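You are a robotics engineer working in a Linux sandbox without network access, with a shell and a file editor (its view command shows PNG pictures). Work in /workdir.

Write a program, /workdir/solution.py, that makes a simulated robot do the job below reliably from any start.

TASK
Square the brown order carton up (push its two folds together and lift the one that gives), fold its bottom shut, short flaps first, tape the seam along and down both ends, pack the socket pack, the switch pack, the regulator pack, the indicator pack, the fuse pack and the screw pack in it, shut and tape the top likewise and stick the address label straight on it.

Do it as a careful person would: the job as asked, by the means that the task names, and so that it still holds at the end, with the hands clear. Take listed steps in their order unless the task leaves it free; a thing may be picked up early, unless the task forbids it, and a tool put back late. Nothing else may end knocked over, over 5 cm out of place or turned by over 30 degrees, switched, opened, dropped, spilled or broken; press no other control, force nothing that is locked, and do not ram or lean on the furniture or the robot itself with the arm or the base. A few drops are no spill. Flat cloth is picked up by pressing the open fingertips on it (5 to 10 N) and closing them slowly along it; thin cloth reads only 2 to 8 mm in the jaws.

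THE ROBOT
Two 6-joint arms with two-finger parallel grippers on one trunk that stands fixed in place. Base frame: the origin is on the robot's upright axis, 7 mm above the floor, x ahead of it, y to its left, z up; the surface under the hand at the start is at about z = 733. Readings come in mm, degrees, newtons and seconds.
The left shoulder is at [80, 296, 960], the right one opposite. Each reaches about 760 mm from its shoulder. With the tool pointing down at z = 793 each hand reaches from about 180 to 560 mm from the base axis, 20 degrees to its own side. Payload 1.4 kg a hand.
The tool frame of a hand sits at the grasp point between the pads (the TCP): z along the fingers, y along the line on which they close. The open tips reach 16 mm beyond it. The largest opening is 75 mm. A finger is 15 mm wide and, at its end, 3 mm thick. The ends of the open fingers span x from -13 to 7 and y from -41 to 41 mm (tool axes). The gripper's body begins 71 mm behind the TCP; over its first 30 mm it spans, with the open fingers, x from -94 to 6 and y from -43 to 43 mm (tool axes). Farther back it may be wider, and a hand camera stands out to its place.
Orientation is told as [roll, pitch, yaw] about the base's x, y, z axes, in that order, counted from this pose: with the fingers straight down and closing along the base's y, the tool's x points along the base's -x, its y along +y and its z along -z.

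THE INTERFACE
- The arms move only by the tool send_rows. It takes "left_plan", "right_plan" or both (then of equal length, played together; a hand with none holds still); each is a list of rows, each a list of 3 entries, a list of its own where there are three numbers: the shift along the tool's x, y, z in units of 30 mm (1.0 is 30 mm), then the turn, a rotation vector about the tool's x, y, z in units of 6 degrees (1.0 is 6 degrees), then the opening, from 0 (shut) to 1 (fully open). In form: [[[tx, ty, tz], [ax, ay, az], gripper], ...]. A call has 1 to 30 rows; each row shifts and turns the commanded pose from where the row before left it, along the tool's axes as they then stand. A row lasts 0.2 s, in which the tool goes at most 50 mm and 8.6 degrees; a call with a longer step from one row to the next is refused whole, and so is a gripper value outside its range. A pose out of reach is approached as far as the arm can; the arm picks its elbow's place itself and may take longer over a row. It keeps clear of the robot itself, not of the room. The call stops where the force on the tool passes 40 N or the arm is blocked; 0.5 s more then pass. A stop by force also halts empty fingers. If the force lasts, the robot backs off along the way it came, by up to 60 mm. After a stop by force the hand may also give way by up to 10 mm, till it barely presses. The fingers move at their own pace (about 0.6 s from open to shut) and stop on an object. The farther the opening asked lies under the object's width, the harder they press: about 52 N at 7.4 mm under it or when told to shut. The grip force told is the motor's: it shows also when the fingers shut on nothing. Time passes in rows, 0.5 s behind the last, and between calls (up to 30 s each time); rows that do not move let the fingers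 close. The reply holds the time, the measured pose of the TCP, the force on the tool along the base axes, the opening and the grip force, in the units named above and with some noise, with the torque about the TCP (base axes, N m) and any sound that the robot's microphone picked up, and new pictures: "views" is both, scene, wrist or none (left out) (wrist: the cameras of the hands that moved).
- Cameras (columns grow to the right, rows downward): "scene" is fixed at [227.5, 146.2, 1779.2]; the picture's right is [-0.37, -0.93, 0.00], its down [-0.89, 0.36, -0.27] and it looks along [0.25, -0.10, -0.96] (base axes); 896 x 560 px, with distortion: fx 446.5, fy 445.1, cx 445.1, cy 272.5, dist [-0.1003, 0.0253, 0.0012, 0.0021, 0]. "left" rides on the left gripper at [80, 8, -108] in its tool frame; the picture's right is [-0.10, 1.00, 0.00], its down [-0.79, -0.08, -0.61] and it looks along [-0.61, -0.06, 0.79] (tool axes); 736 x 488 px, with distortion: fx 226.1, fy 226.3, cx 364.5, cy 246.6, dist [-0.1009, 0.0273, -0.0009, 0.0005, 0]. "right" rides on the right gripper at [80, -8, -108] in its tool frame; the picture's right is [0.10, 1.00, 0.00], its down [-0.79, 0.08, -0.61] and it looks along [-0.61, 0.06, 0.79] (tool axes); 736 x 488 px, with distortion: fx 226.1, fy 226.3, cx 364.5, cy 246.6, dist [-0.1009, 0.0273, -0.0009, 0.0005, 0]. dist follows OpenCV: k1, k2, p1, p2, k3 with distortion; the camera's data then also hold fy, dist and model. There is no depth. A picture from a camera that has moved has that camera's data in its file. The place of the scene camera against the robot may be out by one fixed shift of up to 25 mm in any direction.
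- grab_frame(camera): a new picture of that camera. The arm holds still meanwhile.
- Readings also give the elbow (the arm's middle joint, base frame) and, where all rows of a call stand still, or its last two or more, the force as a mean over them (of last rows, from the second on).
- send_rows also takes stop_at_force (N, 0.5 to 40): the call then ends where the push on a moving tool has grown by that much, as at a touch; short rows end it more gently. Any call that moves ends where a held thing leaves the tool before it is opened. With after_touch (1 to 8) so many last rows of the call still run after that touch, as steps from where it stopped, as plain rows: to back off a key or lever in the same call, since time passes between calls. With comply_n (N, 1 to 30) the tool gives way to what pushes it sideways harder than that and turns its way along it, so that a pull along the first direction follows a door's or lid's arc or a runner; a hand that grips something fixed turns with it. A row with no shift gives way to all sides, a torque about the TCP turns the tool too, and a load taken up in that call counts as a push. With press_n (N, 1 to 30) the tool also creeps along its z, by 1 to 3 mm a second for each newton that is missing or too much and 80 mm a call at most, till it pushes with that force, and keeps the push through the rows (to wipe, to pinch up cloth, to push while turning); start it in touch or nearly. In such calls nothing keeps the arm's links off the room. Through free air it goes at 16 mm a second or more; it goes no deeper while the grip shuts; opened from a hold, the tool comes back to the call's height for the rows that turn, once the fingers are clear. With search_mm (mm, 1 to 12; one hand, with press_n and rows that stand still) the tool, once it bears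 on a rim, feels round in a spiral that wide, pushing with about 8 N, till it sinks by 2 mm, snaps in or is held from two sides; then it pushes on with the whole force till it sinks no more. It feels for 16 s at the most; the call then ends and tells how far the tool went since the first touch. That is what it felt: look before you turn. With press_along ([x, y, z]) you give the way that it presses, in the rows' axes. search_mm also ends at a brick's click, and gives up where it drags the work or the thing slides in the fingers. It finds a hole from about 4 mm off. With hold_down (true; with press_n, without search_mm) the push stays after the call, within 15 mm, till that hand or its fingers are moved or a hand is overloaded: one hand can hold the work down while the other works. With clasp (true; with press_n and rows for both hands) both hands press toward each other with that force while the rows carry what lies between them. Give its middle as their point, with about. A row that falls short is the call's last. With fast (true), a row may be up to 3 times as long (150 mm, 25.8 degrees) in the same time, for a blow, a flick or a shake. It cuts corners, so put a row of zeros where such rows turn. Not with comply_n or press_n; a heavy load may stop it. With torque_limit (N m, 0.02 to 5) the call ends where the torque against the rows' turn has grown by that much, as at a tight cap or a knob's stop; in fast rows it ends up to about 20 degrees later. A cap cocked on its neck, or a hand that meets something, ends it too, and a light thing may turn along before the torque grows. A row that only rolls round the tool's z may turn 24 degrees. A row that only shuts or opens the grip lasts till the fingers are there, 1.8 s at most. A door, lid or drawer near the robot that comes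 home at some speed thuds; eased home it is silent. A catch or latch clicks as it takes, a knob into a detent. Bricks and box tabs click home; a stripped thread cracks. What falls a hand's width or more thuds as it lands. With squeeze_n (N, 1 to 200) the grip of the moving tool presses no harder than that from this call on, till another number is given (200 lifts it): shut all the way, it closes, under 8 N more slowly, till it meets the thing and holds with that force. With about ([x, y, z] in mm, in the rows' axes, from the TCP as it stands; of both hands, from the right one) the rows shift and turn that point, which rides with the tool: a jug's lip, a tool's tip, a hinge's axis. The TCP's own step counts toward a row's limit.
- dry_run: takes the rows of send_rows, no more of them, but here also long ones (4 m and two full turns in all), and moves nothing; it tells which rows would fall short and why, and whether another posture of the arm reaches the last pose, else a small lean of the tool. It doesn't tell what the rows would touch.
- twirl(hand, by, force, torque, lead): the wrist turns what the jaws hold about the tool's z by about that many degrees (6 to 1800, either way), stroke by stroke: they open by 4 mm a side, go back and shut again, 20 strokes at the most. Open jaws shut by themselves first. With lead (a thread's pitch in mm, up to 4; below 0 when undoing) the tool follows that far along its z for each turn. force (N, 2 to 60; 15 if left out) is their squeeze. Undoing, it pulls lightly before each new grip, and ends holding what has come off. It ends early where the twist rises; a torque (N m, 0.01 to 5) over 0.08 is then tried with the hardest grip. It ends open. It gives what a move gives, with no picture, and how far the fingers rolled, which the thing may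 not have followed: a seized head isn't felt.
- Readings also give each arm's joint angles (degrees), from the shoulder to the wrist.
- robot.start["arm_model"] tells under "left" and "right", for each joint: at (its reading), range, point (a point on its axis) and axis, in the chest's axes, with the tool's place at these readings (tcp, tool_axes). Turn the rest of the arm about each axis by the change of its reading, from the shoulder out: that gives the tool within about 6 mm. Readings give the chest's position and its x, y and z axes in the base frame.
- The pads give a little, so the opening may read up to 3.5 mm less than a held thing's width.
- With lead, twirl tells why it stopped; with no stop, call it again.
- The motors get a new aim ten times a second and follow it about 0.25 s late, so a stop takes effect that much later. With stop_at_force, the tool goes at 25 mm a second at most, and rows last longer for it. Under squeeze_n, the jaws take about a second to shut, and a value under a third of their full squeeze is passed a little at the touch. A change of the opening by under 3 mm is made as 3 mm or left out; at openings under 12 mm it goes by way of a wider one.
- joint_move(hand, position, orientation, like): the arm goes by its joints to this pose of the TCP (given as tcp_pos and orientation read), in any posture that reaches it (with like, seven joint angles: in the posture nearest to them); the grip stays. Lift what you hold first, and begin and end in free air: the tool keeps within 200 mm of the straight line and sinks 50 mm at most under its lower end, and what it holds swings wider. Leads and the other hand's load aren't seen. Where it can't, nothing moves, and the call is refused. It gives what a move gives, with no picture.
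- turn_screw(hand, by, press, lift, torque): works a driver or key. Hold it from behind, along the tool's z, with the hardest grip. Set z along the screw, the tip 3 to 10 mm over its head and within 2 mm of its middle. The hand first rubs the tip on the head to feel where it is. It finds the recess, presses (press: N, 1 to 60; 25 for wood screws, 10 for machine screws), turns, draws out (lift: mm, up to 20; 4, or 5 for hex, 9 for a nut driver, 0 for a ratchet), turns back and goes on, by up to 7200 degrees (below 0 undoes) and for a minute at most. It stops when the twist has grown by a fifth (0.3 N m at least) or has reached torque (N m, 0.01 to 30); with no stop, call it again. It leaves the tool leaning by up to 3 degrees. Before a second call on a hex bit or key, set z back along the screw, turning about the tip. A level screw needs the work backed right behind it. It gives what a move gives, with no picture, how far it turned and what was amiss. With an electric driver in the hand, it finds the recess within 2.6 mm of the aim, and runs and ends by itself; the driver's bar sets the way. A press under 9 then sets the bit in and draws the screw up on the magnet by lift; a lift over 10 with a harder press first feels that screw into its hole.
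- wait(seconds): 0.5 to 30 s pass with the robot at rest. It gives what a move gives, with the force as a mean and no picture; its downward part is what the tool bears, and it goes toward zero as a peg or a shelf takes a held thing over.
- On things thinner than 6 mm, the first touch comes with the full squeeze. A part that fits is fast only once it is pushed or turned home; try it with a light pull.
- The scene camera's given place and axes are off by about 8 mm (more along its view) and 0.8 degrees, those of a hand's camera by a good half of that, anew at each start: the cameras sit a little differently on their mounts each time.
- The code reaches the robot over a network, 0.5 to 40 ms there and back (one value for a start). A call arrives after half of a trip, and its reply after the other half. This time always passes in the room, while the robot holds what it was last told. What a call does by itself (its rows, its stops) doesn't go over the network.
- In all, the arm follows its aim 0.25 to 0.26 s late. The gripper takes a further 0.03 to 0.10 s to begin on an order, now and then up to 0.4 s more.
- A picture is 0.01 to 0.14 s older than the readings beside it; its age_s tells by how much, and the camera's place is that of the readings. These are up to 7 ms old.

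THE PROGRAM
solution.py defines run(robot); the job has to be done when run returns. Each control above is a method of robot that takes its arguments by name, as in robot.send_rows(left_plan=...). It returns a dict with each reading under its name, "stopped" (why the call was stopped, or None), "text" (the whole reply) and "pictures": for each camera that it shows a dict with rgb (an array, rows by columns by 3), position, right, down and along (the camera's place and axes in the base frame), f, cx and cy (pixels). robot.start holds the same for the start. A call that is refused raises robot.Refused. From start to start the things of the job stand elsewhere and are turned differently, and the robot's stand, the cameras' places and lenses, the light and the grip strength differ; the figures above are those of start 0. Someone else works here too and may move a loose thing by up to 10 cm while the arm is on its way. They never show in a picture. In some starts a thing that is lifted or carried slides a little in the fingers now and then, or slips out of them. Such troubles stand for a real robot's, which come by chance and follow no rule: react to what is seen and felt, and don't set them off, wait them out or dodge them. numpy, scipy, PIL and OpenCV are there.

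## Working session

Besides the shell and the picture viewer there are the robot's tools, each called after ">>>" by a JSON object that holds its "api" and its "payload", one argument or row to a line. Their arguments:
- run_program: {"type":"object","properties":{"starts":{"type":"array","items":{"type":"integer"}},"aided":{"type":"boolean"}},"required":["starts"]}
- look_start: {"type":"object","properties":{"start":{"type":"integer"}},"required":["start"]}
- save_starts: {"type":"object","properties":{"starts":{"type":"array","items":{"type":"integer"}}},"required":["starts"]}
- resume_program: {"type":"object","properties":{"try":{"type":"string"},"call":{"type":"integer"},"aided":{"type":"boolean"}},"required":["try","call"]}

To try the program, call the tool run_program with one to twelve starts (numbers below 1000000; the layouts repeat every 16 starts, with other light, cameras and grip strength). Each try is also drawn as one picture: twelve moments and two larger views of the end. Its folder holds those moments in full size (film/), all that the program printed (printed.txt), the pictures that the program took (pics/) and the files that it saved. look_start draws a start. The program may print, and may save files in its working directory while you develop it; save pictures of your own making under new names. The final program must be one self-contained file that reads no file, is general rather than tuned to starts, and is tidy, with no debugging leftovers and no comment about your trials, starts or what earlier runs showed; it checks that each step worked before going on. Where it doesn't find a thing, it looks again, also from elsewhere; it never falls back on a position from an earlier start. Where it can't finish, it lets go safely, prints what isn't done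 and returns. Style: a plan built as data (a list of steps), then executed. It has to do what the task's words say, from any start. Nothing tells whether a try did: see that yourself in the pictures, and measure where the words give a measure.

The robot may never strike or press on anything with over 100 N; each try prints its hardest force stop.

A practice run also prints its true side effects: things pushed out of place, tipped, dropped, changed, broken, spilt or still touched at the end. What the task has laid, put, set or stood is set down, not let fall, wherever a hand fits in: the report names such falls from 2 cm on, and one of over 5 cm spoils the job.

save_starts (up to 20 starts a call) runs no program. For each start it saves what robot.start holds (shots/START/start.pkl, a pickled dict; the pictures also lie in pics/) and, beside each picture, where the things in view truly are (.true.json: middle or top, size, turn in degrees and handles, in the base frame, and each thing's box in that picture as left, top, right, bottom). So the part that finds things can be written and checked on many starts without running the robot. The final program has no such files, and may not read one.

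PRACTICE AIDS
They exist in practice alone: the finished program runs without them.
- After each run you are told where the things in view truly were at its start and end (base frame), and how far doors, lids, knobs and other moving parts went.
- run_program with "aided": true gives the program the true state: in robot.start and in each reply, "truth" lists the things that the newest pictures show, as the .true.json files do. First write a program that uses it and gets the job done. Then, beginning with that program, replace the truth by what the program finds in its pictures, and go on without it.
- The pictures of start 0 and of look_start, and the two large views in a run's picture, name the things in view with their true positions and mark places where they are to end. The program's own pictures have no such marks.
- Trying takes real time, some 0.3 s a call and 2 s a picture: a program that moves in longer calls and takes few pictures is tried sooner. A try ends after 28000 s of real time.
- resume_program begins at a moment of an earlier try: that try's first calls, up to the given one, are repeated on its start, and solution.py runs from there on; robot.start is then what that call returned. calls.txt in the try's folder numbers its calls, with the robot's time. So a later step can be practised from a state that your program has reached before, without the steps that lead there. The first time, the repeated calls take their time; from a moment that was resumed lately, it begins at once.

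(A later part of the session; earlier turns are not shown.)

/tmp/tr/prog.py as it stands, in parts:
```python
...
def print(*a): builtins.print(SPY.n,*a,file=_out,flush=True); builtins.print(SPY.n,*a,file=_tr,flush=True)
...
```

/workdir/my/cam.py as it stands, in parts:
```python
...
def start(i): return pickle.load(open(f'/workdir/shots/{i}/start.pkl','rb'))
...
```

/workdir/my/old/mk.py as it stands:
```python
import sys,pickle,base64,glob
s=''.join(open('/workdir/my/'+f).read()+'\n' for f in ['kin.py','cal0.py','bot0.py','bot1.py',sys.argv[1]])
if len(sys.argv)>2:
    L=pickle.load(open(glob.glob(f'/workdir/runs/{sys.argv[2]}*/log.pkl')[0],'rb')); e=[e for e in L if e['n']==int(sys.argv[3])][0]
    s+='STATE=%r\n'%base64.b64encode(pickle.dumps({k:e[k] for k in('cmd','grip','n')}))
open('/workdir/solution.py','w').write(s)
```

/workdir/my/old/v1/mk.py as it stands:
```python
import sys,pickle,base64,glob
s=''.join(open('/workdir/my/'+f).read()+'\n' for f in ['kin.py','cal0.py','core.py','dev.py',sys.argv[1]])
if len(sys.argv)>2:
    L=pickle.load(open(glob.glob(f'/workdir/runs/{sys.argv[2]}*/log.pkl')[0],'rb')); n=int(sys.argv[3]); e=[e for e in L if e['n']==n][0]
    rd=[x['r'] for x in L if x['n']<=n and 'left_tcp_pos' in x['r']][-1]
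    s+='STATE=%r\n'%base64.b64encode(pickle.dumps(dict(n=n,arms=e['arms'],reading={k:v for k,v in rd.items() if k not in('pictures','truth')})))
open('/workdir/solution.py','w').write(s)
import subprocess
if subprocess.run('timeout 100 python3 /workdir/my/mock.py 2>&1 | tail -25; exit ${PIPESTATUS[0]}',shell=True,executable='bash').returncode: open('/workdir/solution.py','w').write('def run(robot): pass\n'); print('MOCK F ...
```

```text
truly, at the start (base frame, mm): brown order carton middle [371.0, 14.0, 735.0], turned -99.0 degrees; socket pack middle [683.0, 281.0, 755.0], turned 1.0 degrees; brown order carton inside top [325.0, 21.0, 811.0], turned -99.0 degrees; switch pack middle [332.0, 279.0, 755.0], turned -162.0 degrees; regulator pack middle [335.0, 189.0, 754.0], turned -93.0 degrees; indicator pack middle [407.0, 377.0, 747.0], turned -108.0 degrees; fuse pack middle [540.0, 165.0, 749.0], turned 12.0 degrees; screw pack middle [500.0, 303.0, 748.0], turned -99.0 degrees; address label middle [388.0, -503.0, 808.0], turned -93.0 degrees; brown order carton front bottom flap middle [281.0, 28.0, 735.0], turned to 0.0 degrees (shut 90.0, open 0.0); brown order carton back bottom flap middle [258.0, -120.0, 744.0], turned to 0.0 degrees (shut 90.0, open 0.0); brown order carton left bottom flap middle [290.0, 62.0, 741.0], turned to 0.0 degrees (shut 90.0, open 0.0); brown order carton back wall middle [348.0, -134.0, 744.0], turned to 178.0 degrees (shut 90.0, open 0.0); brown order carton left wall middle [376.0, 48.0, 741.0], turned to 2.0 degrees (shut 90.0, open 0.0); brown order carton front top flap middle [461.0, -1.0, 735.0], turned to 0.0 degrees (shut 90.0, open 0.0); brown order carton back top flap middle [438.0, -149.0, 744.0], turned to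 0.0 degrees (shut 90.0, open 0.0)
truly, at the end (base frame, mm): brown order carton middle [501.0, 1.0, 788.0], turned -91.0 degrees; address label middle [452.0, 6.0, 843.0], turned -1.0 degrees; red tape gun middle [433.0, -308.0, 762.0], turned -17.0 degrees; label feeder middle [414.0, -505.0, 770.0], turned -93.0 degrees; brown order carton left top flap middle [427.0, 72.0, 836.0], turned to 91.2 degrees (shut 90.0, open 0.0); brown order carton left wall middle [425.0, 110.0, 788.0], turned to 87.4 degrees (shut 90.0, open 0.0); brown order carton right top flap middle [422.0, -75.0, 836.0], turned to 91.6 degrees (shut 90.0, open 0.0); brown order carton right wall middle [423.0, -113.0, 788.0], turned to 87.4 degrees (shut 90.0, open 0.0); brown order carton front top flap middle [463.0, 1.0, 841.0], turned to 90.3 degrees (shut 90.0, open 0.0); brown order carton back top flap middle [385.0, -4.0, 841.0], turned to 90.2 degrees (shut 90.0, open 0.0)
truly, parts that move: brown order carton front bottom flap turns from 90 (shut) to 0 (open) degrees: 0 at the start, 0 to 90.4 on the way, 90 at the end; brown order carton back bottom flap turns from 90 (shut) to 0 (open) degrees: 0 at the start, 0 to 90.4 on the way, 90 at the end; brown order carton left bottom flap turns from 90 (shut) to 0 (open) degrees: 0 at the start, 0 to 150.6 on the way, 89.7 at the end; brown order carton back wall turns from 90 (shut) to 0 (open) degrees: 178 at the start, 45 to 178 on the way, 92.6 at the end; brown order carton left wall turns from 90 (shut) to 0 (open) degrees: 2 at the start, 2 to 135 on the way, 87.4 at the end; brown order carton front top flap turns from 90 (shut) to 0 (open) degrees: 0 at the start, 0 to 90.4 on the way, 90.3 at the end; brown order carton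 back top flap turns from 90 (shut) to 0 (open) degrees: 0 at the start, 0 to 90.4 on the way, 90.2 at the end; brown order carton left top flap turns from 90 (shut) to 0 (open) degrees: 0 at the start, -1.5 to 150.6 on the way, 91.2 at the end

start 225: the program ran to its end; ended at 1538 s after 687 calls; force stops 0; side effects: none; picture: runs/115_start225/film.png
truly, at the start (base frame, mm): brown order carton middle [482.0, 87.0, 745.0], turned -107.0 degrees; socket pack middle [334.0, 183.0, 765.0], turned -130.0 degrees; brown order carton inside top [437.0, 101.0, 822.0], turned -107.0 degrees; switch pack middle [494.0, 296.0, 765.0], turned -165.0 degrees; regulator pack middle [672.0, 69.0, 764.0], turned 118.0 degrees; indicator pack middle [610.0, 266.0, 757.0], turned -176.0 degrees; fuse pack middle [698.0, 334.0, 759.0], turned 173.0 degrees; screw pack middle [688.0, -26.0, 758.0], turned -125.0 degrees; address label middle [605.0, -518.0, 818.0], turned -98.0 degrees; brown order carton back bottom flap middle [350.0, -29.0, 754.0], turned to 0.0 degrees (shut 90.0, open 0.0); brown order carton back wall middle [438.0, -56.0, 754.0], turned to 178.0 degrees (shut 90.0, open 0.0); brown order carton left bottom flap middle [408.0, 146.0, 751.0], turned to 0.0 degrees (shut 90.0, open 0.0); brown order carton back top flap middle [525.0, -83.0, 754.0], turned to 0.0 degrees (shut 90.0, open 0.0); brown order carton front bottom flap middle [394.0, 114.0, 745.0], turned to 0.0 degrees (shut 90.0, open 0.0); brown order carton left wall middle [492.0, 121.0, 751.0], turned to 2.0 degrees (shut 90.0, open 0.0); red tape gun middle [481.0, -353.0, 772.0], turned 1.0 degrees
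truly, at the end (base frame, mm): brown order carton middle [487.0, -1.0, 798.0], turned -97.0 degrees; address label middle [435.0, 2.0, 853.0], turned -7.0 degrees; red tape gun middle [483.0, -354.0, 772.0], turned 2.0 degrees; brown order carton left top flap middle [421.0, 78.0, 847.0], turned to 90.7 degrees (shut 90.0, open 0.0); brown order carton right top flap middle [401.0, -68.0, 846.0], turned to 91.5 degrees (shut 90.0, open 0.0); brown order carton right wall middle [398.0, -106.0, 798.0], turned to 87.4 degrees (shut 90.0, open 0.0); brown order carton left wall middle [424.0, 116.0, 798.0], turned to 87.4 degrees (shut 90.0, open 0.0); label feeder middle [631.0, -522.0, 781.0], turned -98.0 degrees; brown order carton back top flap middle [372.0, 6.0, 851.0], turned to 90.2 degrees (shut 90.0, open 0.0); brown order carton front top flap middle [449.0, 4.0, 851.0], turned to 90.3 degrees (shut 90.0, open 0.0); brown order carton back wall middle [334.0, 11.0, 798.0], turned to 92.6 degrees (shut 90.0, open 0.0)
truly, parts that move: brown order carton back bottom flap turns from 90 (shut) to 0 (open) degrees: 0 at the start, 0 to 90.4 on the way, 90 at the end; brown order carton back wall turns from 90 (shut) to 0 (open) degrees: 178 at the start, 45 to 178 on the way, 92.6 at the end; brown order carton left bottom flap turns from 90 (shut) to 0 (open) degrees: 0 at the start, 0 to 152.2 on the way, 89.7 at the end; brown order carton back top flap turns from 90 (shut) to 0 (open) degrees: 0 at the start, 0 to 90.4 on the way, 90.2 at the end; brown order carton front bottom flap turns from 90 (shut) to 0 (open) degrees: 0 at the start, 0 to 90.4 on the way, 90 at the end; brown order carton left wall turns from 90 (shut) to 0 (open) degrees: 2 at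 the start, 2 to 135 on the way, 87.4 at the end; brown order carton front top flap turns from 90 (shut) to 0 (open) degrees: 0 at the start, 0 to 90.4 on the way, 90.3 at the end; brown order carton right bottom flap turns from 90 (shut) to 0 (open) degrees: -0 at the start, -0 to 152.1 on the way, 89.7 at the end
tape the bottom seam: the tape does not hold the flaps

start 226: the program ran to its end; ended at 1312 s after 564 calls; force stops 0; side effects: none; picture: runs/115_start226/film.png
truly, at the start (base frame, mm): brown order carton middle [424.0, 123.0, 752.0], turned -97.0 degrees; socket pack middle [487.0, 476.0, 772.0], turned 13.0 degrees; brown order carton inside top [378.0, 129.0, 828.0], turned -97.0 degrees; switch pack middle [324.0, 330.0, 772.0], turned -52.0 degrees; regulator pack middle [586.0, 477.0, 771.0], turned 158.0 degrees; indicator pack middle [660.0, 334.0, 764.0], turned 102.0 degrees; fuse pack middle [452.0, 341.0, 766.0], turned -84.0 degrees; screw pack middle [613.0, 162.0, 765.0], turned -1.0 degrees; address label middle [439.0, -387.0, 825.0], turned -97.0 degrees; label feeder middle [464.0, -390.0, 787.0], turned -97.0 degrees; red tape gun middle [386.0, -230.0, 779.0], turned -7.0 degrees; brown order carton left bottom flap middle [342.0, 168.0, 758.0], turned to 0.0 degrees (shut 90.0, open 0.0); brown order carton front bottom flap middle [334.0, 134.0, 752.0], turned to 0.0 degrees (shut 90.0, open 0.0); brown order carton left wall middle [429.0, 158.0, 758.0], turned to 2.0 degrees (shut 90.0, open 0.0); brown order carton left top flap middle [515.0, 147.0, 758.0], turned to 0.0 degrees (shut 90.0, open 0.0); brown order carton right bottom flap middle [316.0, -50.0, 754.0], turned to -0.0 degrees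 (shut 90.0, open 0.0)
truly, at the end (base frame, mm): brown order carton middle [483.0, -7.0, 805.0], turned -96.0 degrees; address label middle [434.0, -4.0, 860.0], turned -5.0 degrees; label feeder middle [464.0, -390.0, 787.0], turned -97.0 degrees; red tape gun middle [387.0, -229.0, 779.0], turned -6.0 degrees; brown order carton right top flap middle [397.0, -76.0, 852.0], turned to 92.5 degrees (shut 90.0, open 0.0); brown order carton left top flap middle [415.0, 70.0, 853.0], turned to 92.0 degrees (shut 90.0, open 0.0); brown order carton right wall middle [395.0, -114.0, 805.0], turned to 87.4 degrees (shut 90.0, open 0.0); brown order carton left wall middle [417.0, 108.0, 805.0], turned to 87.4 degrees (shut 90.0, open 0.0); brown order carton front top flap middle [445.0, -4.0, 858.0], turned to 90.1 degrees (shut 90.0, open 0.0); brown order carton back top flap middle [367.0, -3.0, 858.0], turned to 90.2 degrees (shut 90.0, open 0.0); brown order carton back wall middle [329.0, 1.0, 805.0], turned to 92.6 degrees (shut 90.0, open 0.0)
truly, parts that move: brown order carton left bottom flap turns from 90 (shut) to 0 (open) degrees: 0 at the start, 0 to 151.4 on the way, 89.7 at the end; brown order carton front bottom flap turns from 90 (shut) to 0 (open) degrees: 0 at the start, 0 to 90.4 on the way, 90 at the end; brown order carton left wall turns from 90 (shut) to 0 (open) degrees: 2 at the start, 2 to 135 on the way, 87.4 at the end; brown order carton left top flap turns from 90 (shut) to 0 (open) degrees: 0 at the start, -1.5 to 152 on the way, 92 at the end; brown order carton right bottom flap turns from 90 (shut) to 0 (open) degrees: -0 at the start, -0 to 150.7 on the way, 89.7 at the end; brown order carton front top flap turns from 90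 (shut) to 0 (open) degrees: 0 at the start, 0 to 90.4 on the way, 90.1 at the end; brown order carton right wall turns from 90 (shut) to 0 (open) degrees: 2 at the start, 2 to 135 on the way, 87.4 at the end; brown order carton back bottom flap turns from 90 (shut) to 0 (open) degrees: 0 at the start, 0 to 90.4 on the way, 90 at the end
```

```bash
cd /workdir && cat my/endm.py; python3 my/endm.py 115; ls runs/115_start225/pics | wc -l; ls runs/115_start225/pics | tr '\n' ' ' | cut -c1-2500; ls runs/115_start219/film
```

```text
import sys,glob,cv2,numpy as np,os
ims=[]
for d in sorted(glob.glob(f'/workdir/runs/{sys.argv[1]}_start*')):
    P=sorted(glob.glob(d+'/pics/*.png'),key=lambda f:(int(os.path.basename(f).split('_')[0]),f))[-2:]
    t=np.hstack([cv2.imread(p)[90:290,263:473] for p in P]); t=cv2.resize(t,None,fx=1.2,fy=1.2)
    cv2.putText(t,d.split('start')[-1],(3,16),0,.6,(0,255,255),2); ims.append(t)
ims+=[0*ims[0]]*(-len(ims)%3)
cv2.imwrite('/workdir/my/m.png',np.vstack([np.hstack(ims[i:i+3]) for i in range(0,len(ims),3)]))
286
000_left.json 000_left.png 000_right.json 000_right.png 000_scene.json 000_scene.png 004_left.json 004_left.png 004_right.json 004_right.png 006_left.json 006_left.png 006_right.json 006_right.png 009_left.json 009_left.png 009_right.json 009_right.png 011_left.json 011_left.png 011_right.json 011_right.png 014_left.json 014_left.png 014_right.json 014_right.png 016_left.json 016_left.png 016_right.json 016_right.png 019_left.json 019_left.png 019_right.json 019_right.png 021_left.json 021_left.png 021_right.json 021_right.png 024_left.json 024_left.png 024_right.json 024_right.png 026_left.json 026_left.png 026_right.json 026_right.png 029_left.json 029_left.png 029_right.json 029_right.png 031_left.json 031_left.png 031_right.json 031_right.png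 034_left.json 034_left.png 034_right.json 034_right.png 036_left.json 036_left.png 036_right.json 036_right.png 039_right.json 039_right.png 052_right.json 052_right.png 055_left.json 055_left.png 068_left.json 068_left.png 081_left.json 081_left.png 081_right.json 081_right.png 087_left.json 087_left.png 087_right.json 087_right.png 090_left.json 090_left.png 101_left.json 101_left.png 113_left.json 113_left.png 118_left.json 118_left.png 120_left.json 120_left.png 132_left.json 132_left.png 136_left.json 136_left.png 138_left.json 138_left.png 143_left.json 143_left.png 145_left.json 145_left.png 157_left.json 157_left.png 157_right.json 157_right.png 187_left.json 187_left.png 187_right.json 187_right.png 195_left.json 195_left.png 195_right.json 195_right.png 216_left.json 216_left.png 216_right.json 216_right.png 222_left.json 222_left.png 222_right.json 222_right.png 226_left.json 226_left.png 226_right.json 226_right.png 250_left.json 250_left.png 250_right.json 250_right.png 252_right.json 252_right.png 257_left.json 257_left.png 257_right.json 257_right.png 331_left.json 331_left.png 331_right.json 331_right.png 337_left.json 337_left.png 337_right.json 337_right.png 339_left.json 339_left.png 339_right.json 339_right.png 341_left.json 341_left.png 341_right.json 341_right.png 343_left.json 343_left.png 343_right.json 343_right.png 346_right.json 346_right.png 351_left.json 351_left.png 351_right.json 351_right.png 424_left.json 424_left.png 424_right.json 424_right.png 428_left.json 428_left.png 428_right.json 428_right.png 433_left.json 433_left.png 433_right.json 433_right.png 441_left.json 441_left.png 441_right.json 441_right.png 448_left.json 448_left.png 448_right.json 448_right.png 453_left.json 4
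00_0s.png
01_40s.png
02_94s.png
03_138s.png
04_208s.png
05_298s.png
06_406s.png
07_587s.png
08_811s.png
09_1065s.png
10_1182s.png
11_1371s.png
```

View /workdir/my/m.png

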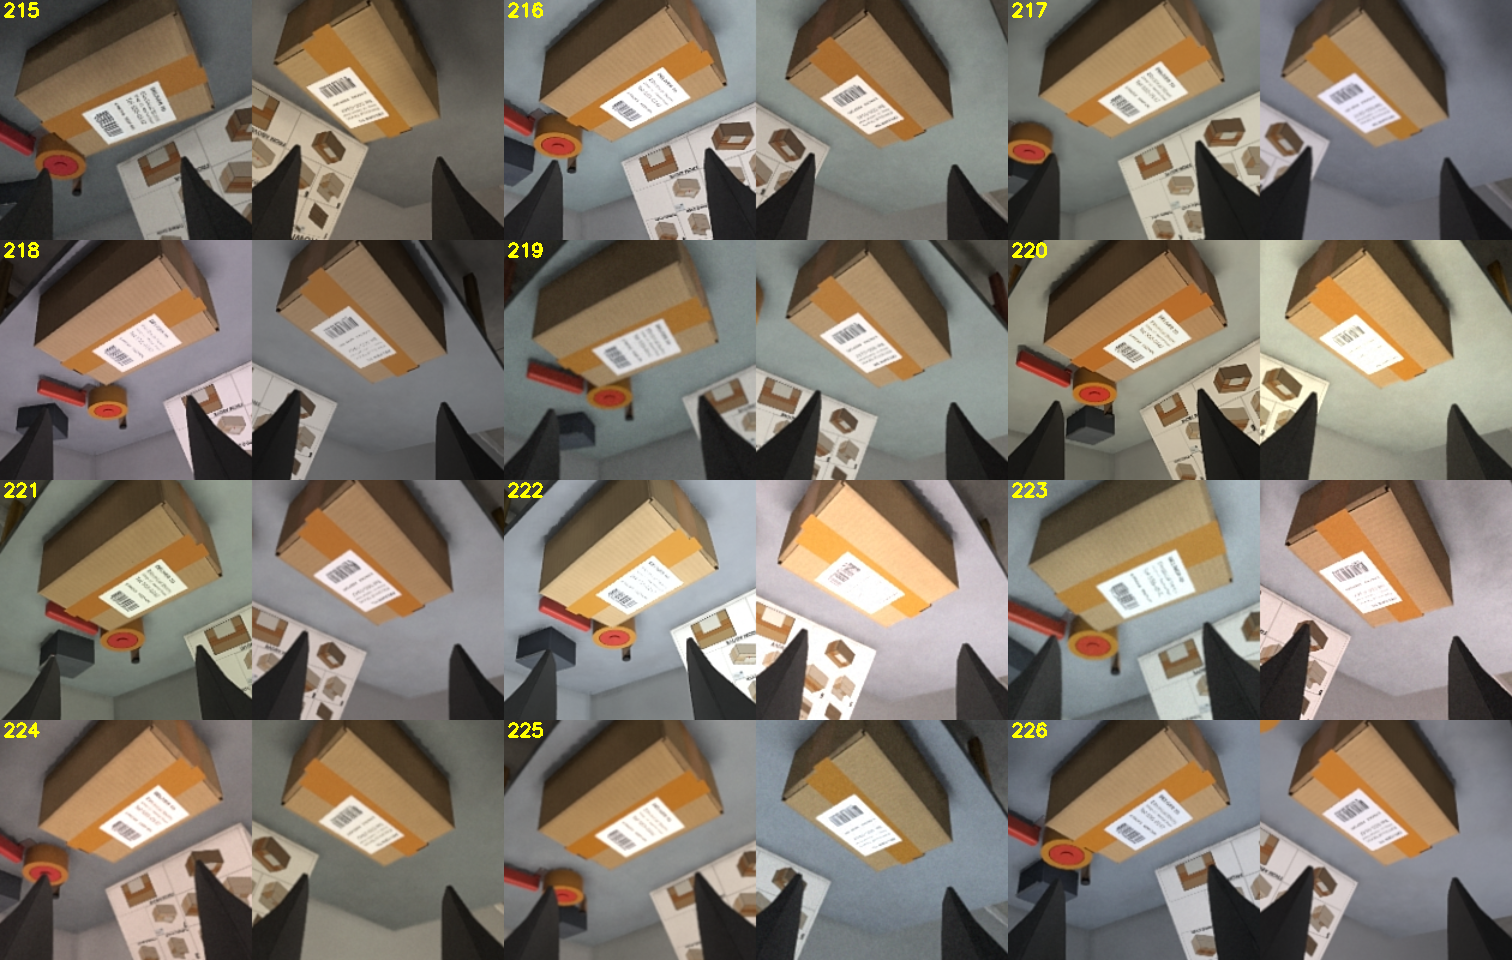

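```bash
cd /workdir && python3 - <<'E'
import cv2,numpy as np
rows=[]
for d,ns in (('115_start225',(216,222,257)),):
    for h in ('left','right'):
        r=[]
        for n in ns:
            t=cv2.imread(f'runs/{d}/pics/{n:03d}_{h}.png')[40:300,220:520]
            t=cv2.resize(t,None,fx=1.7,fy=1.7,interpolation=cv2.INTER_CUBIC); cv2.putText(t,f'{n}{h}',(3,16),0,.6,(0,255,255),2); r.append(t)
        rows.append(np.hstack(r))
cv2.imwrite('my/m2.png',np.vstack(rows))
E
sed -n '150,262p' runs/115_start225/calls.txt | awk '{printf "%s:%s ", $1,$2} END{print ""}' | cut -c1-1800
```

```text
150:331.8 151:333.5 152:335.2 153:336.1 154:338.7 155:339.4 156:345.3 157:347.2 158:353.4 159:355.3 160:357.0 161:362.7 162:363.4 163:367.3 164:368.4 165:369.5 166:370.6 167:371.8 168:372.9 169:374.1 170:375.2 171:376.3 172:377.4 173:378.6 174:379.8 175:380.9 176:382.0 177:382.9 178:413.4 179:417.9 180:420.9 181:421.6 182:425.7 183:432.2 184:433.2 185:439.6 186:440.3 187:445.4 188:450.1 189:457.6 190:458.3 191:462.0 192:463.1 193:464.4 194:465.3 195:466.2 196:467.2 197:468.1 198:469.0 199:469.9 200:470.8 201:471.9 202:472.8 203:473.7 204:474.6 205:475.9 206:476.6 207:477.3 208:478.5 209:509.0 210:512.5 211:515.4 212:516.1 213:520.3 214:521.0 215:522.8 216:524.7 217:526.4 218:532.9 219:533.6 220:535.4 221:539.5 222:541.5 223:542.9 224:544.0 225:544.9 226:545.8 227:546.7 228:547.6 229:548.6 230:549.5 231:553.5 232:554.6 233:555.5 234:556.4 235:557.4 236:558.3 237:559.3 238:560.2 239:561.1 240:562.0 241:562.9 242:563.9 243:564.8 244:565.7 245:566.6 246:568.9 247:573.2 248:574.3 249:575.5 250:576.6 251:577.8 252:578.9 253:580.0 254:581.1 255:582.2 256:583.3 257:584.5 258:585.6 259:586.7 260:587.8 261:588.9 262:590.0 
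```

View /workdir/my/m2.png

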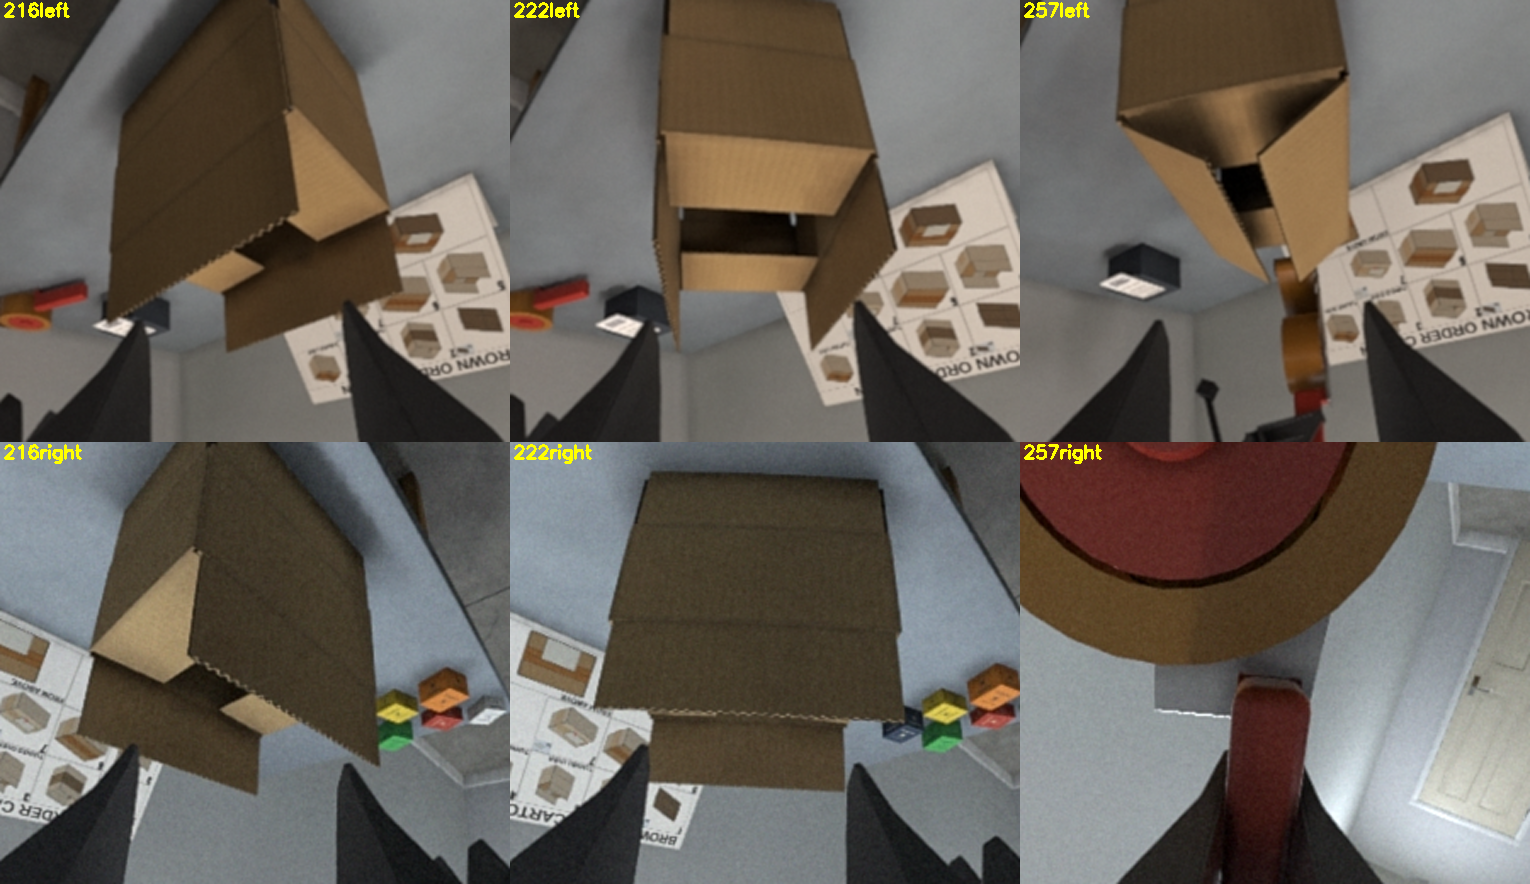

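View /workdir/runs/115_start219/film.png

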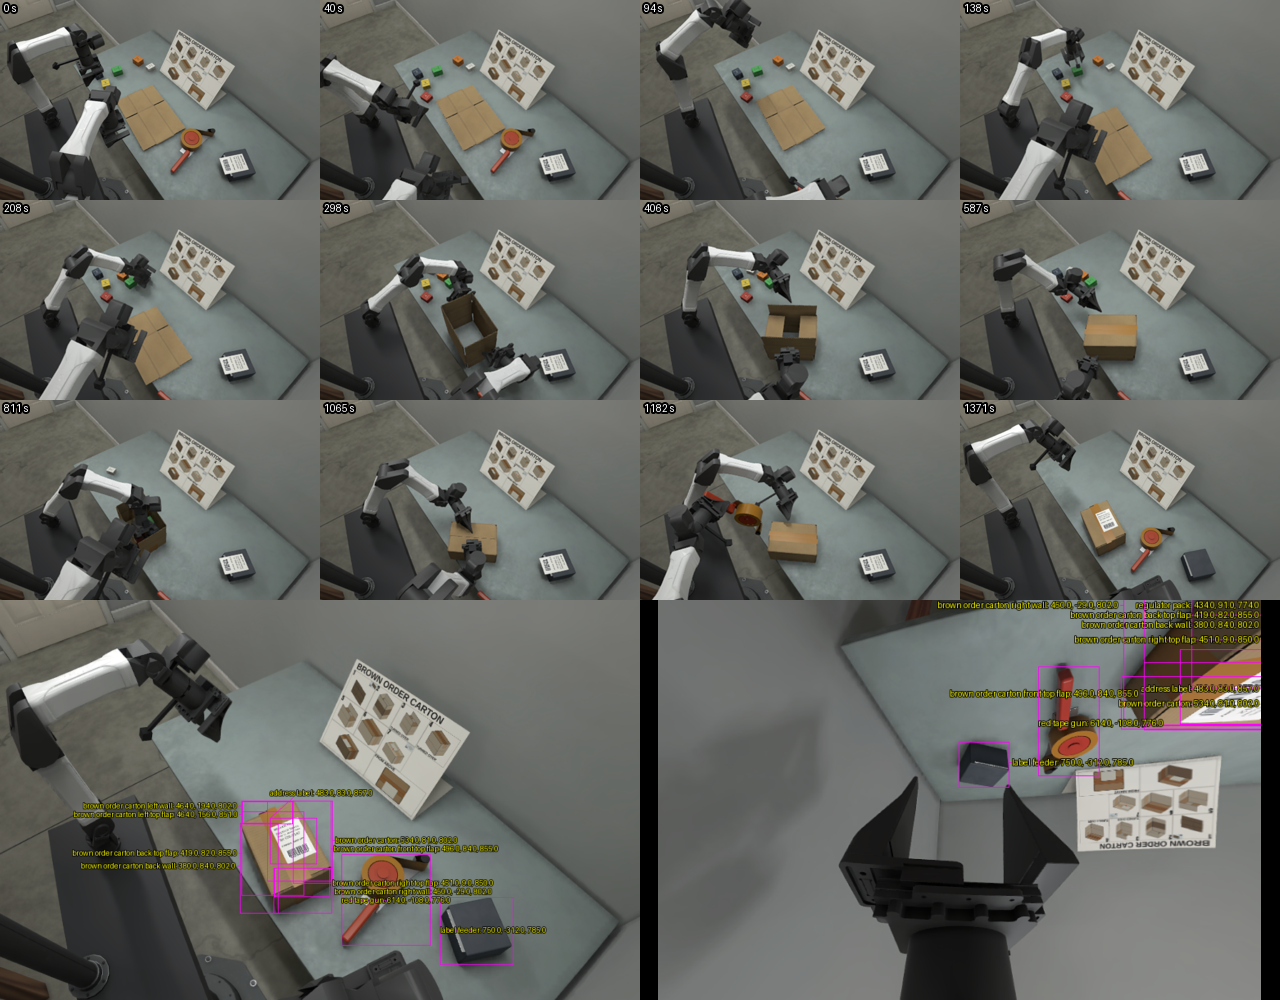

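```bash
cd /workdir && python3 - <<'E'
import cv2,numpy as np
rows=[]
for d,ns in (('115_start225',(331,337,424)),):
    for h in ('left','right'):
        r=[]
        for n in ns:
            t=cv2.imread(f'runs/{d}/pics/{n:03d}_{h}.png')[40:300,220:520]
            t=cv2.resize(t,None,fx=1.7,fy=1.7,interpolation=cv2.INTER_CUBIC); cv2.putText(t,f'{n}{h}',(3,16),0,.6,(0,255,255),2); r.append(t)
        rows.append(np.hstack(r))
cv2.imwrite('my/m2.png',np.vstack(rows))
E
wc -l runs/115_start225/calls.txt; head -5 runs/115_start225/calls.txt; sed -n '275,300p' runs/115_start225/calls.txt | awk '{printf "%s:%s ", $1,$2} END{print ""}'; sed -n 322,336p src/g_carton.py
```

```text
687 runs/115_start225/calls.txt
1 2.4 s send_rows
2 5.6 s send_rows
3 6.3 s send_rows
4 8.8 s send_rows
5 9.5 s send_rows
275:607.9 276:608.8 277:609.7 278:616.3 279:619.8 280:622.1 281:624.6 282:631.2 283:634.3 284:636.6 285:637.3 286:638.8 287:640.1 288:644.1 289:644.9 290:645.9 291:646.6 292:647.3 293:648.0 294:649.0 295:649.7 296:653.5 297:654.3 298:656.3 299:657.0 300:659.9 
    job.wait(30)
    job.move(10, **{hand: [way(hand, last - 25, 1), *(way(hand, fold) for fold in range(last - 45, 35, -20)),
                           way(hand, 40, off=30)] for hand in HANDS})
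    carton.x[first:first + 2] = 90 if short else 55
    if folds(job, first).min() < (62 if short else 35):
        raise Trouble("a flap sprang back")
    settle(job)


def folds(job, first):
    """Looks how far a pair of flaps is folded."""
    job.world.loose = first, first + 1
    job.find(job.world.carton)
    return job.world.carton.x[first:first + 2].copy()
```

View /workdir/my/m2.png

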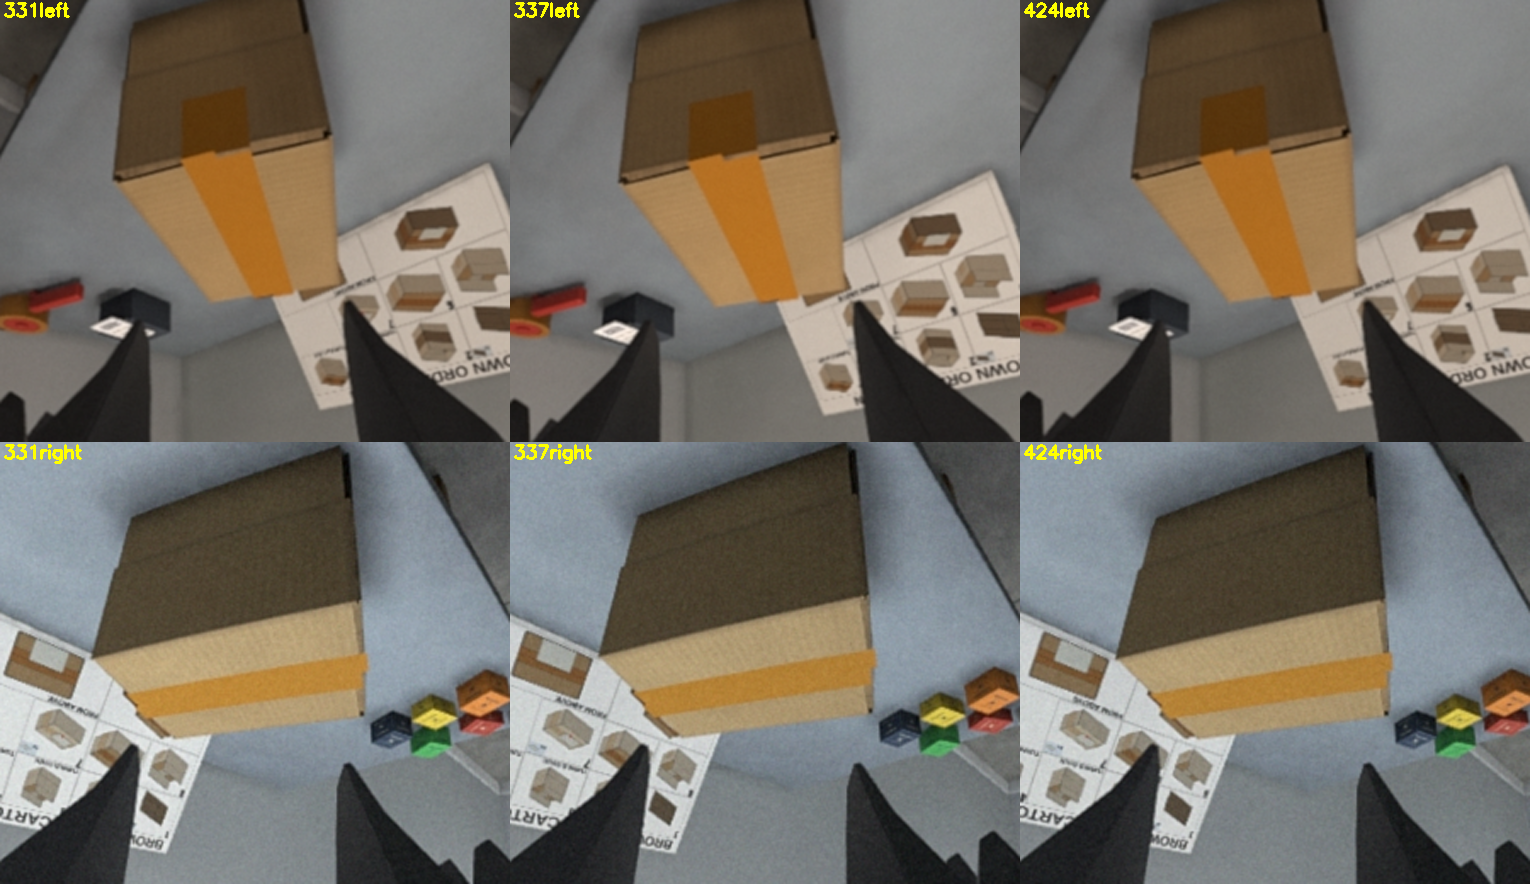

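```bash
cd /workdir && cat > solution.py <<'E'
def run(robot):
    print(robot.start["text"][:900])
E
cat my/mk.py; awk 'NR>1{d=$2-p; if(d>6.3&&d<6.9&&q<1.0&&q>0.8) print $1,$2,d} {q=$2-p; p=$2}' runs/113_start196/calls.txt
```

```text
"""mk.py [last=N] [tries=N] [from=run_start:step,...] [extra=file] [mock=layouts] | final"""
import sys,pickle,base64,glob,subprocess
A=dict(a.split('=') if '=' in a else (a,1) for a in sys.argv[1:])
s=''.join(open(f).read() for f in sorted(glob.glob('/workdir/src/*.py')))
if 'final' in A:
    s=''.join(l for l in s.splitlines(True) if not l.rstrip().endswith('#DEV')); compile(s,'s','exec'); open('/workdir/solution.py','w').write(s); sys.exit()
s+=open('/workdir/my/dev.py').read()+'LAST=%s\n'%A.get('last',99)
if 'tries' in A: s+='TRIES=%s\n'%A['tries']
if 'first' in A: s+='FIRST=%s\n'%A['first']
if 'extra' in A: s+=open('/workdir/my/'+A['extra']).read()
for k in A['from'].split(',') if 'from' in A else []:
    r,i=k.split(':'); st=[x for x in pickle.load(open(f'/workdir/runs/{r}/log.pkl','rb'))['states'] if x['next']==int(i)][0]
    s+='STATES.append(%r)\n'%base64.b64encode(pickle.dumps(st)); print('resume',r,'call',st['n'])
compile(s,'s','exec'); open('/workdir/solution.py','w').write(s)
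if 'mock' in A: subprocess.run('OMP_NUM_THREADS=1 timeout 500 python3 /workdir/my/mock.py '+A['mock'].replace(',',' '),shell=True)
238 557.0 6.5
328 710.1 6.6
```

>>> {"api": "resume_program", "payload": {
  "try": "115_start225",
  "call": 278
}}

```text
start 225: the program ran to its end; ended at 616 s after 0 calls; force stops 0; side effects: do carton back bottom is still touched; do gun is still touched; picture: runs/116_start225/film.png
truly, at the start (base frame, mm): brown order carton middle [482.0, 87.0, 745.0], turned -107.0 degrees; socket pack middle [334.0, 183.0, 765.0], turned -130.0 degrees; brown order carton inside top [437.0, 101.0, 822.0], turned -107.0 degrees; switch pack middle [494.0, 296.0, 765.0], turned -165.0 degrees; regulator pack middle [672.0, 69.0, 764.0], turned 118.0 degrees; indicator pack middle [610.0, 266.0, 757.0], turned -176.0 degrees; fuse pack middle [698.0, 334.0, 759.0], turned 173.0 degrees; screw pack middle [688.0, -26.0, 758.0], turned -125.0 degrees; address label middle [605.0, -518.0, 818.0], turned -98.0 degrees; brown order carton back bottom flap middle [350.0, -29.0, 754.0], turned to 0.0 degrees (shut 90.0, open 0.0); brown order carton back wall middle [438.0, -56.0, 754.0], turned to 178.0 degrees (shut 90.0, open 0.0); brown order carton left bottom flap middle [408.0, 146.0, 751.0], turned to 0.0 degrees (shut 90.0, open 0.0); brown order carton back top flap middle [525.0, -83.0, 754.0], turned to 0.0 degrees (shut 90.0, open 0.0); brown order carton front bottom flap middle [394.0, 114.0, 745.0], turned to 0.0 degrees (shut 90.0, open 0.0); brown order carton left wall middle [492.0, 121.0, 751.0], turned to 2.0 degrees (shut 90.0, open 0.0); red tape gun middle [481.0, -353.0, 772.0], turned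 1.0 degrees
truly, at the end (base frame, mm): socket pack middle [505.0, 521.0, 765.0], turned 117.0 degrees; brown order carton inside top [454.0, -10.0, 919.0], turned -30.0 degrees; switch pack middle [540.0, 429.0, 765.0], turned 106.0 degrees; regulator pack middle [366.0, 416.0, 764.0], turned 110.0 degrees; indicator pack middle [405.0, 521.0, 757.0], turned -147.0 degrees; fuse pack middle [454.0, 427.0, 759.0], turned -162.0 degrees; screw pack middle [330.0, 542.0, 758.0], turned -48.0 degrees; address label middle [605.0, -518.0, 818.0], turned -98.0 degrees; brown order carton back bottom flap middle [479.0, 20.0, 925.0], turned to 90.4 degrees (shut 90.0, open 0.0); brown order carton back wall middle [498.0, 53.0, 872.0], turned to 92.6 degrees (shut 90.0, open 0.0); red tape gun middle [281.0, 93.0, 1041.0], turned -27.0 degrees; brown order carton left bottom flap middle [392.0, 23.0, 920.0], turned to 92.5 degrees (shut 90.0, open 0.0); brown order carton front bottom flap middle [435.0, -44.0, 925.0], turned to 90.3 degrees (shut 90.0, open 0.0); brown order carton left wall middle [360.0, 43.0, 872.0], turned to 87.4 degrees (shut 90.0, open 0.0); brown order carton back top flap middle [498.0, 53.0, 781.0], turned to 0.3 degrees (shut 90.0, open 0.0); brown order carton left top flap middle [360.0, 43.0, 785.0], turned to -0.0 degrees (shut 90.0, open 0.0)
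truly, parts that move: brown order carton back bottom flap turns from 90 (shut) to 0 (open) degrees: 0 at the start, 0 to 90.4 on the way, 90.4 at the end; brown order carton back wall turns from 90 (shut) to 0 (open) degrees: 178 at the start, 45 to 178 on the way, 92.6 at the end; brown order carton left bottom flap turns from 90 (shut) to 0 (open) degrees: 0 at the start, 0 to 152.2 on the way, 92.5 at the end; brown order carton back top flap turns from 90 (shut) to 0 (open) degrees: 0 at the start, -0.4 to 0.9 on the way, 0.3 at the end; brown order carton front bottom flap turns from 90 (shut) to 0 (open) degrees: 0 at the start, 0 to 90.4 on the way, 90.3 at the end; brown order carton left wall turns from 90 (shut) to 0 (open) degrees: 2 at the start, 2 to 135 on the way, 87.4 at the end; brown order carton front top flap turns from 90 (shut) to 0 (open) degrees: 0 at the start, 0 to 1.2 on the way, 0.7 at the end; brown order carton left top flap turns from 90 (shut) to 0 (open) degrees: 0 at the start, 0 to 0 on the way, -0 at the end
time: 616.3
left_tcp_pos: [469.3, 66.3, 933.0]
left_orientation: [-54.5, 1.9, 9.9]
left_contact_force: [0.1, 0.3, 13.7]
left_ft_torque: [-0.09, -0.09, 0.0]
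left_grip_width: 0.0
left_finger_force: 42.0
left_joint angles: [12.0, 34.8, 0.0, 88.0, 31.0, 40.3, 35.2]
left_elbow: [226.8, 264.0, 1177.0]
right_tcp_pos: [223.2, 123.3, 1105.0]
right_orientation: [-81.2, -50.5, 134.1]
right_contact_force: [-0.1, 0.7, -5.1]
right_ft_torque: [0.21, 0.25, 0.0]
right_grip_width: 21.8
right_finger_force: 55.1
right_joint angles: [82.9, -4.6, 0.0, 122.1, -20.9, 121.9, -35.7]
right_elbow: [60.0, -300.9, 1222.9]
right joints allow a turn about the tool's z of: [150.0, -80.0]
chest position: [-0.3, -0.0, 960.1]
chest axes: [[1.0, 0.0, 0.0002], [0.0, 1.0, 0.0], [-0.0002, 0.0, 1.0]]
heard: snap
```

```bash
cd /workdir && cp my/old/final113.py solution.py
```

```text
(no output)
```

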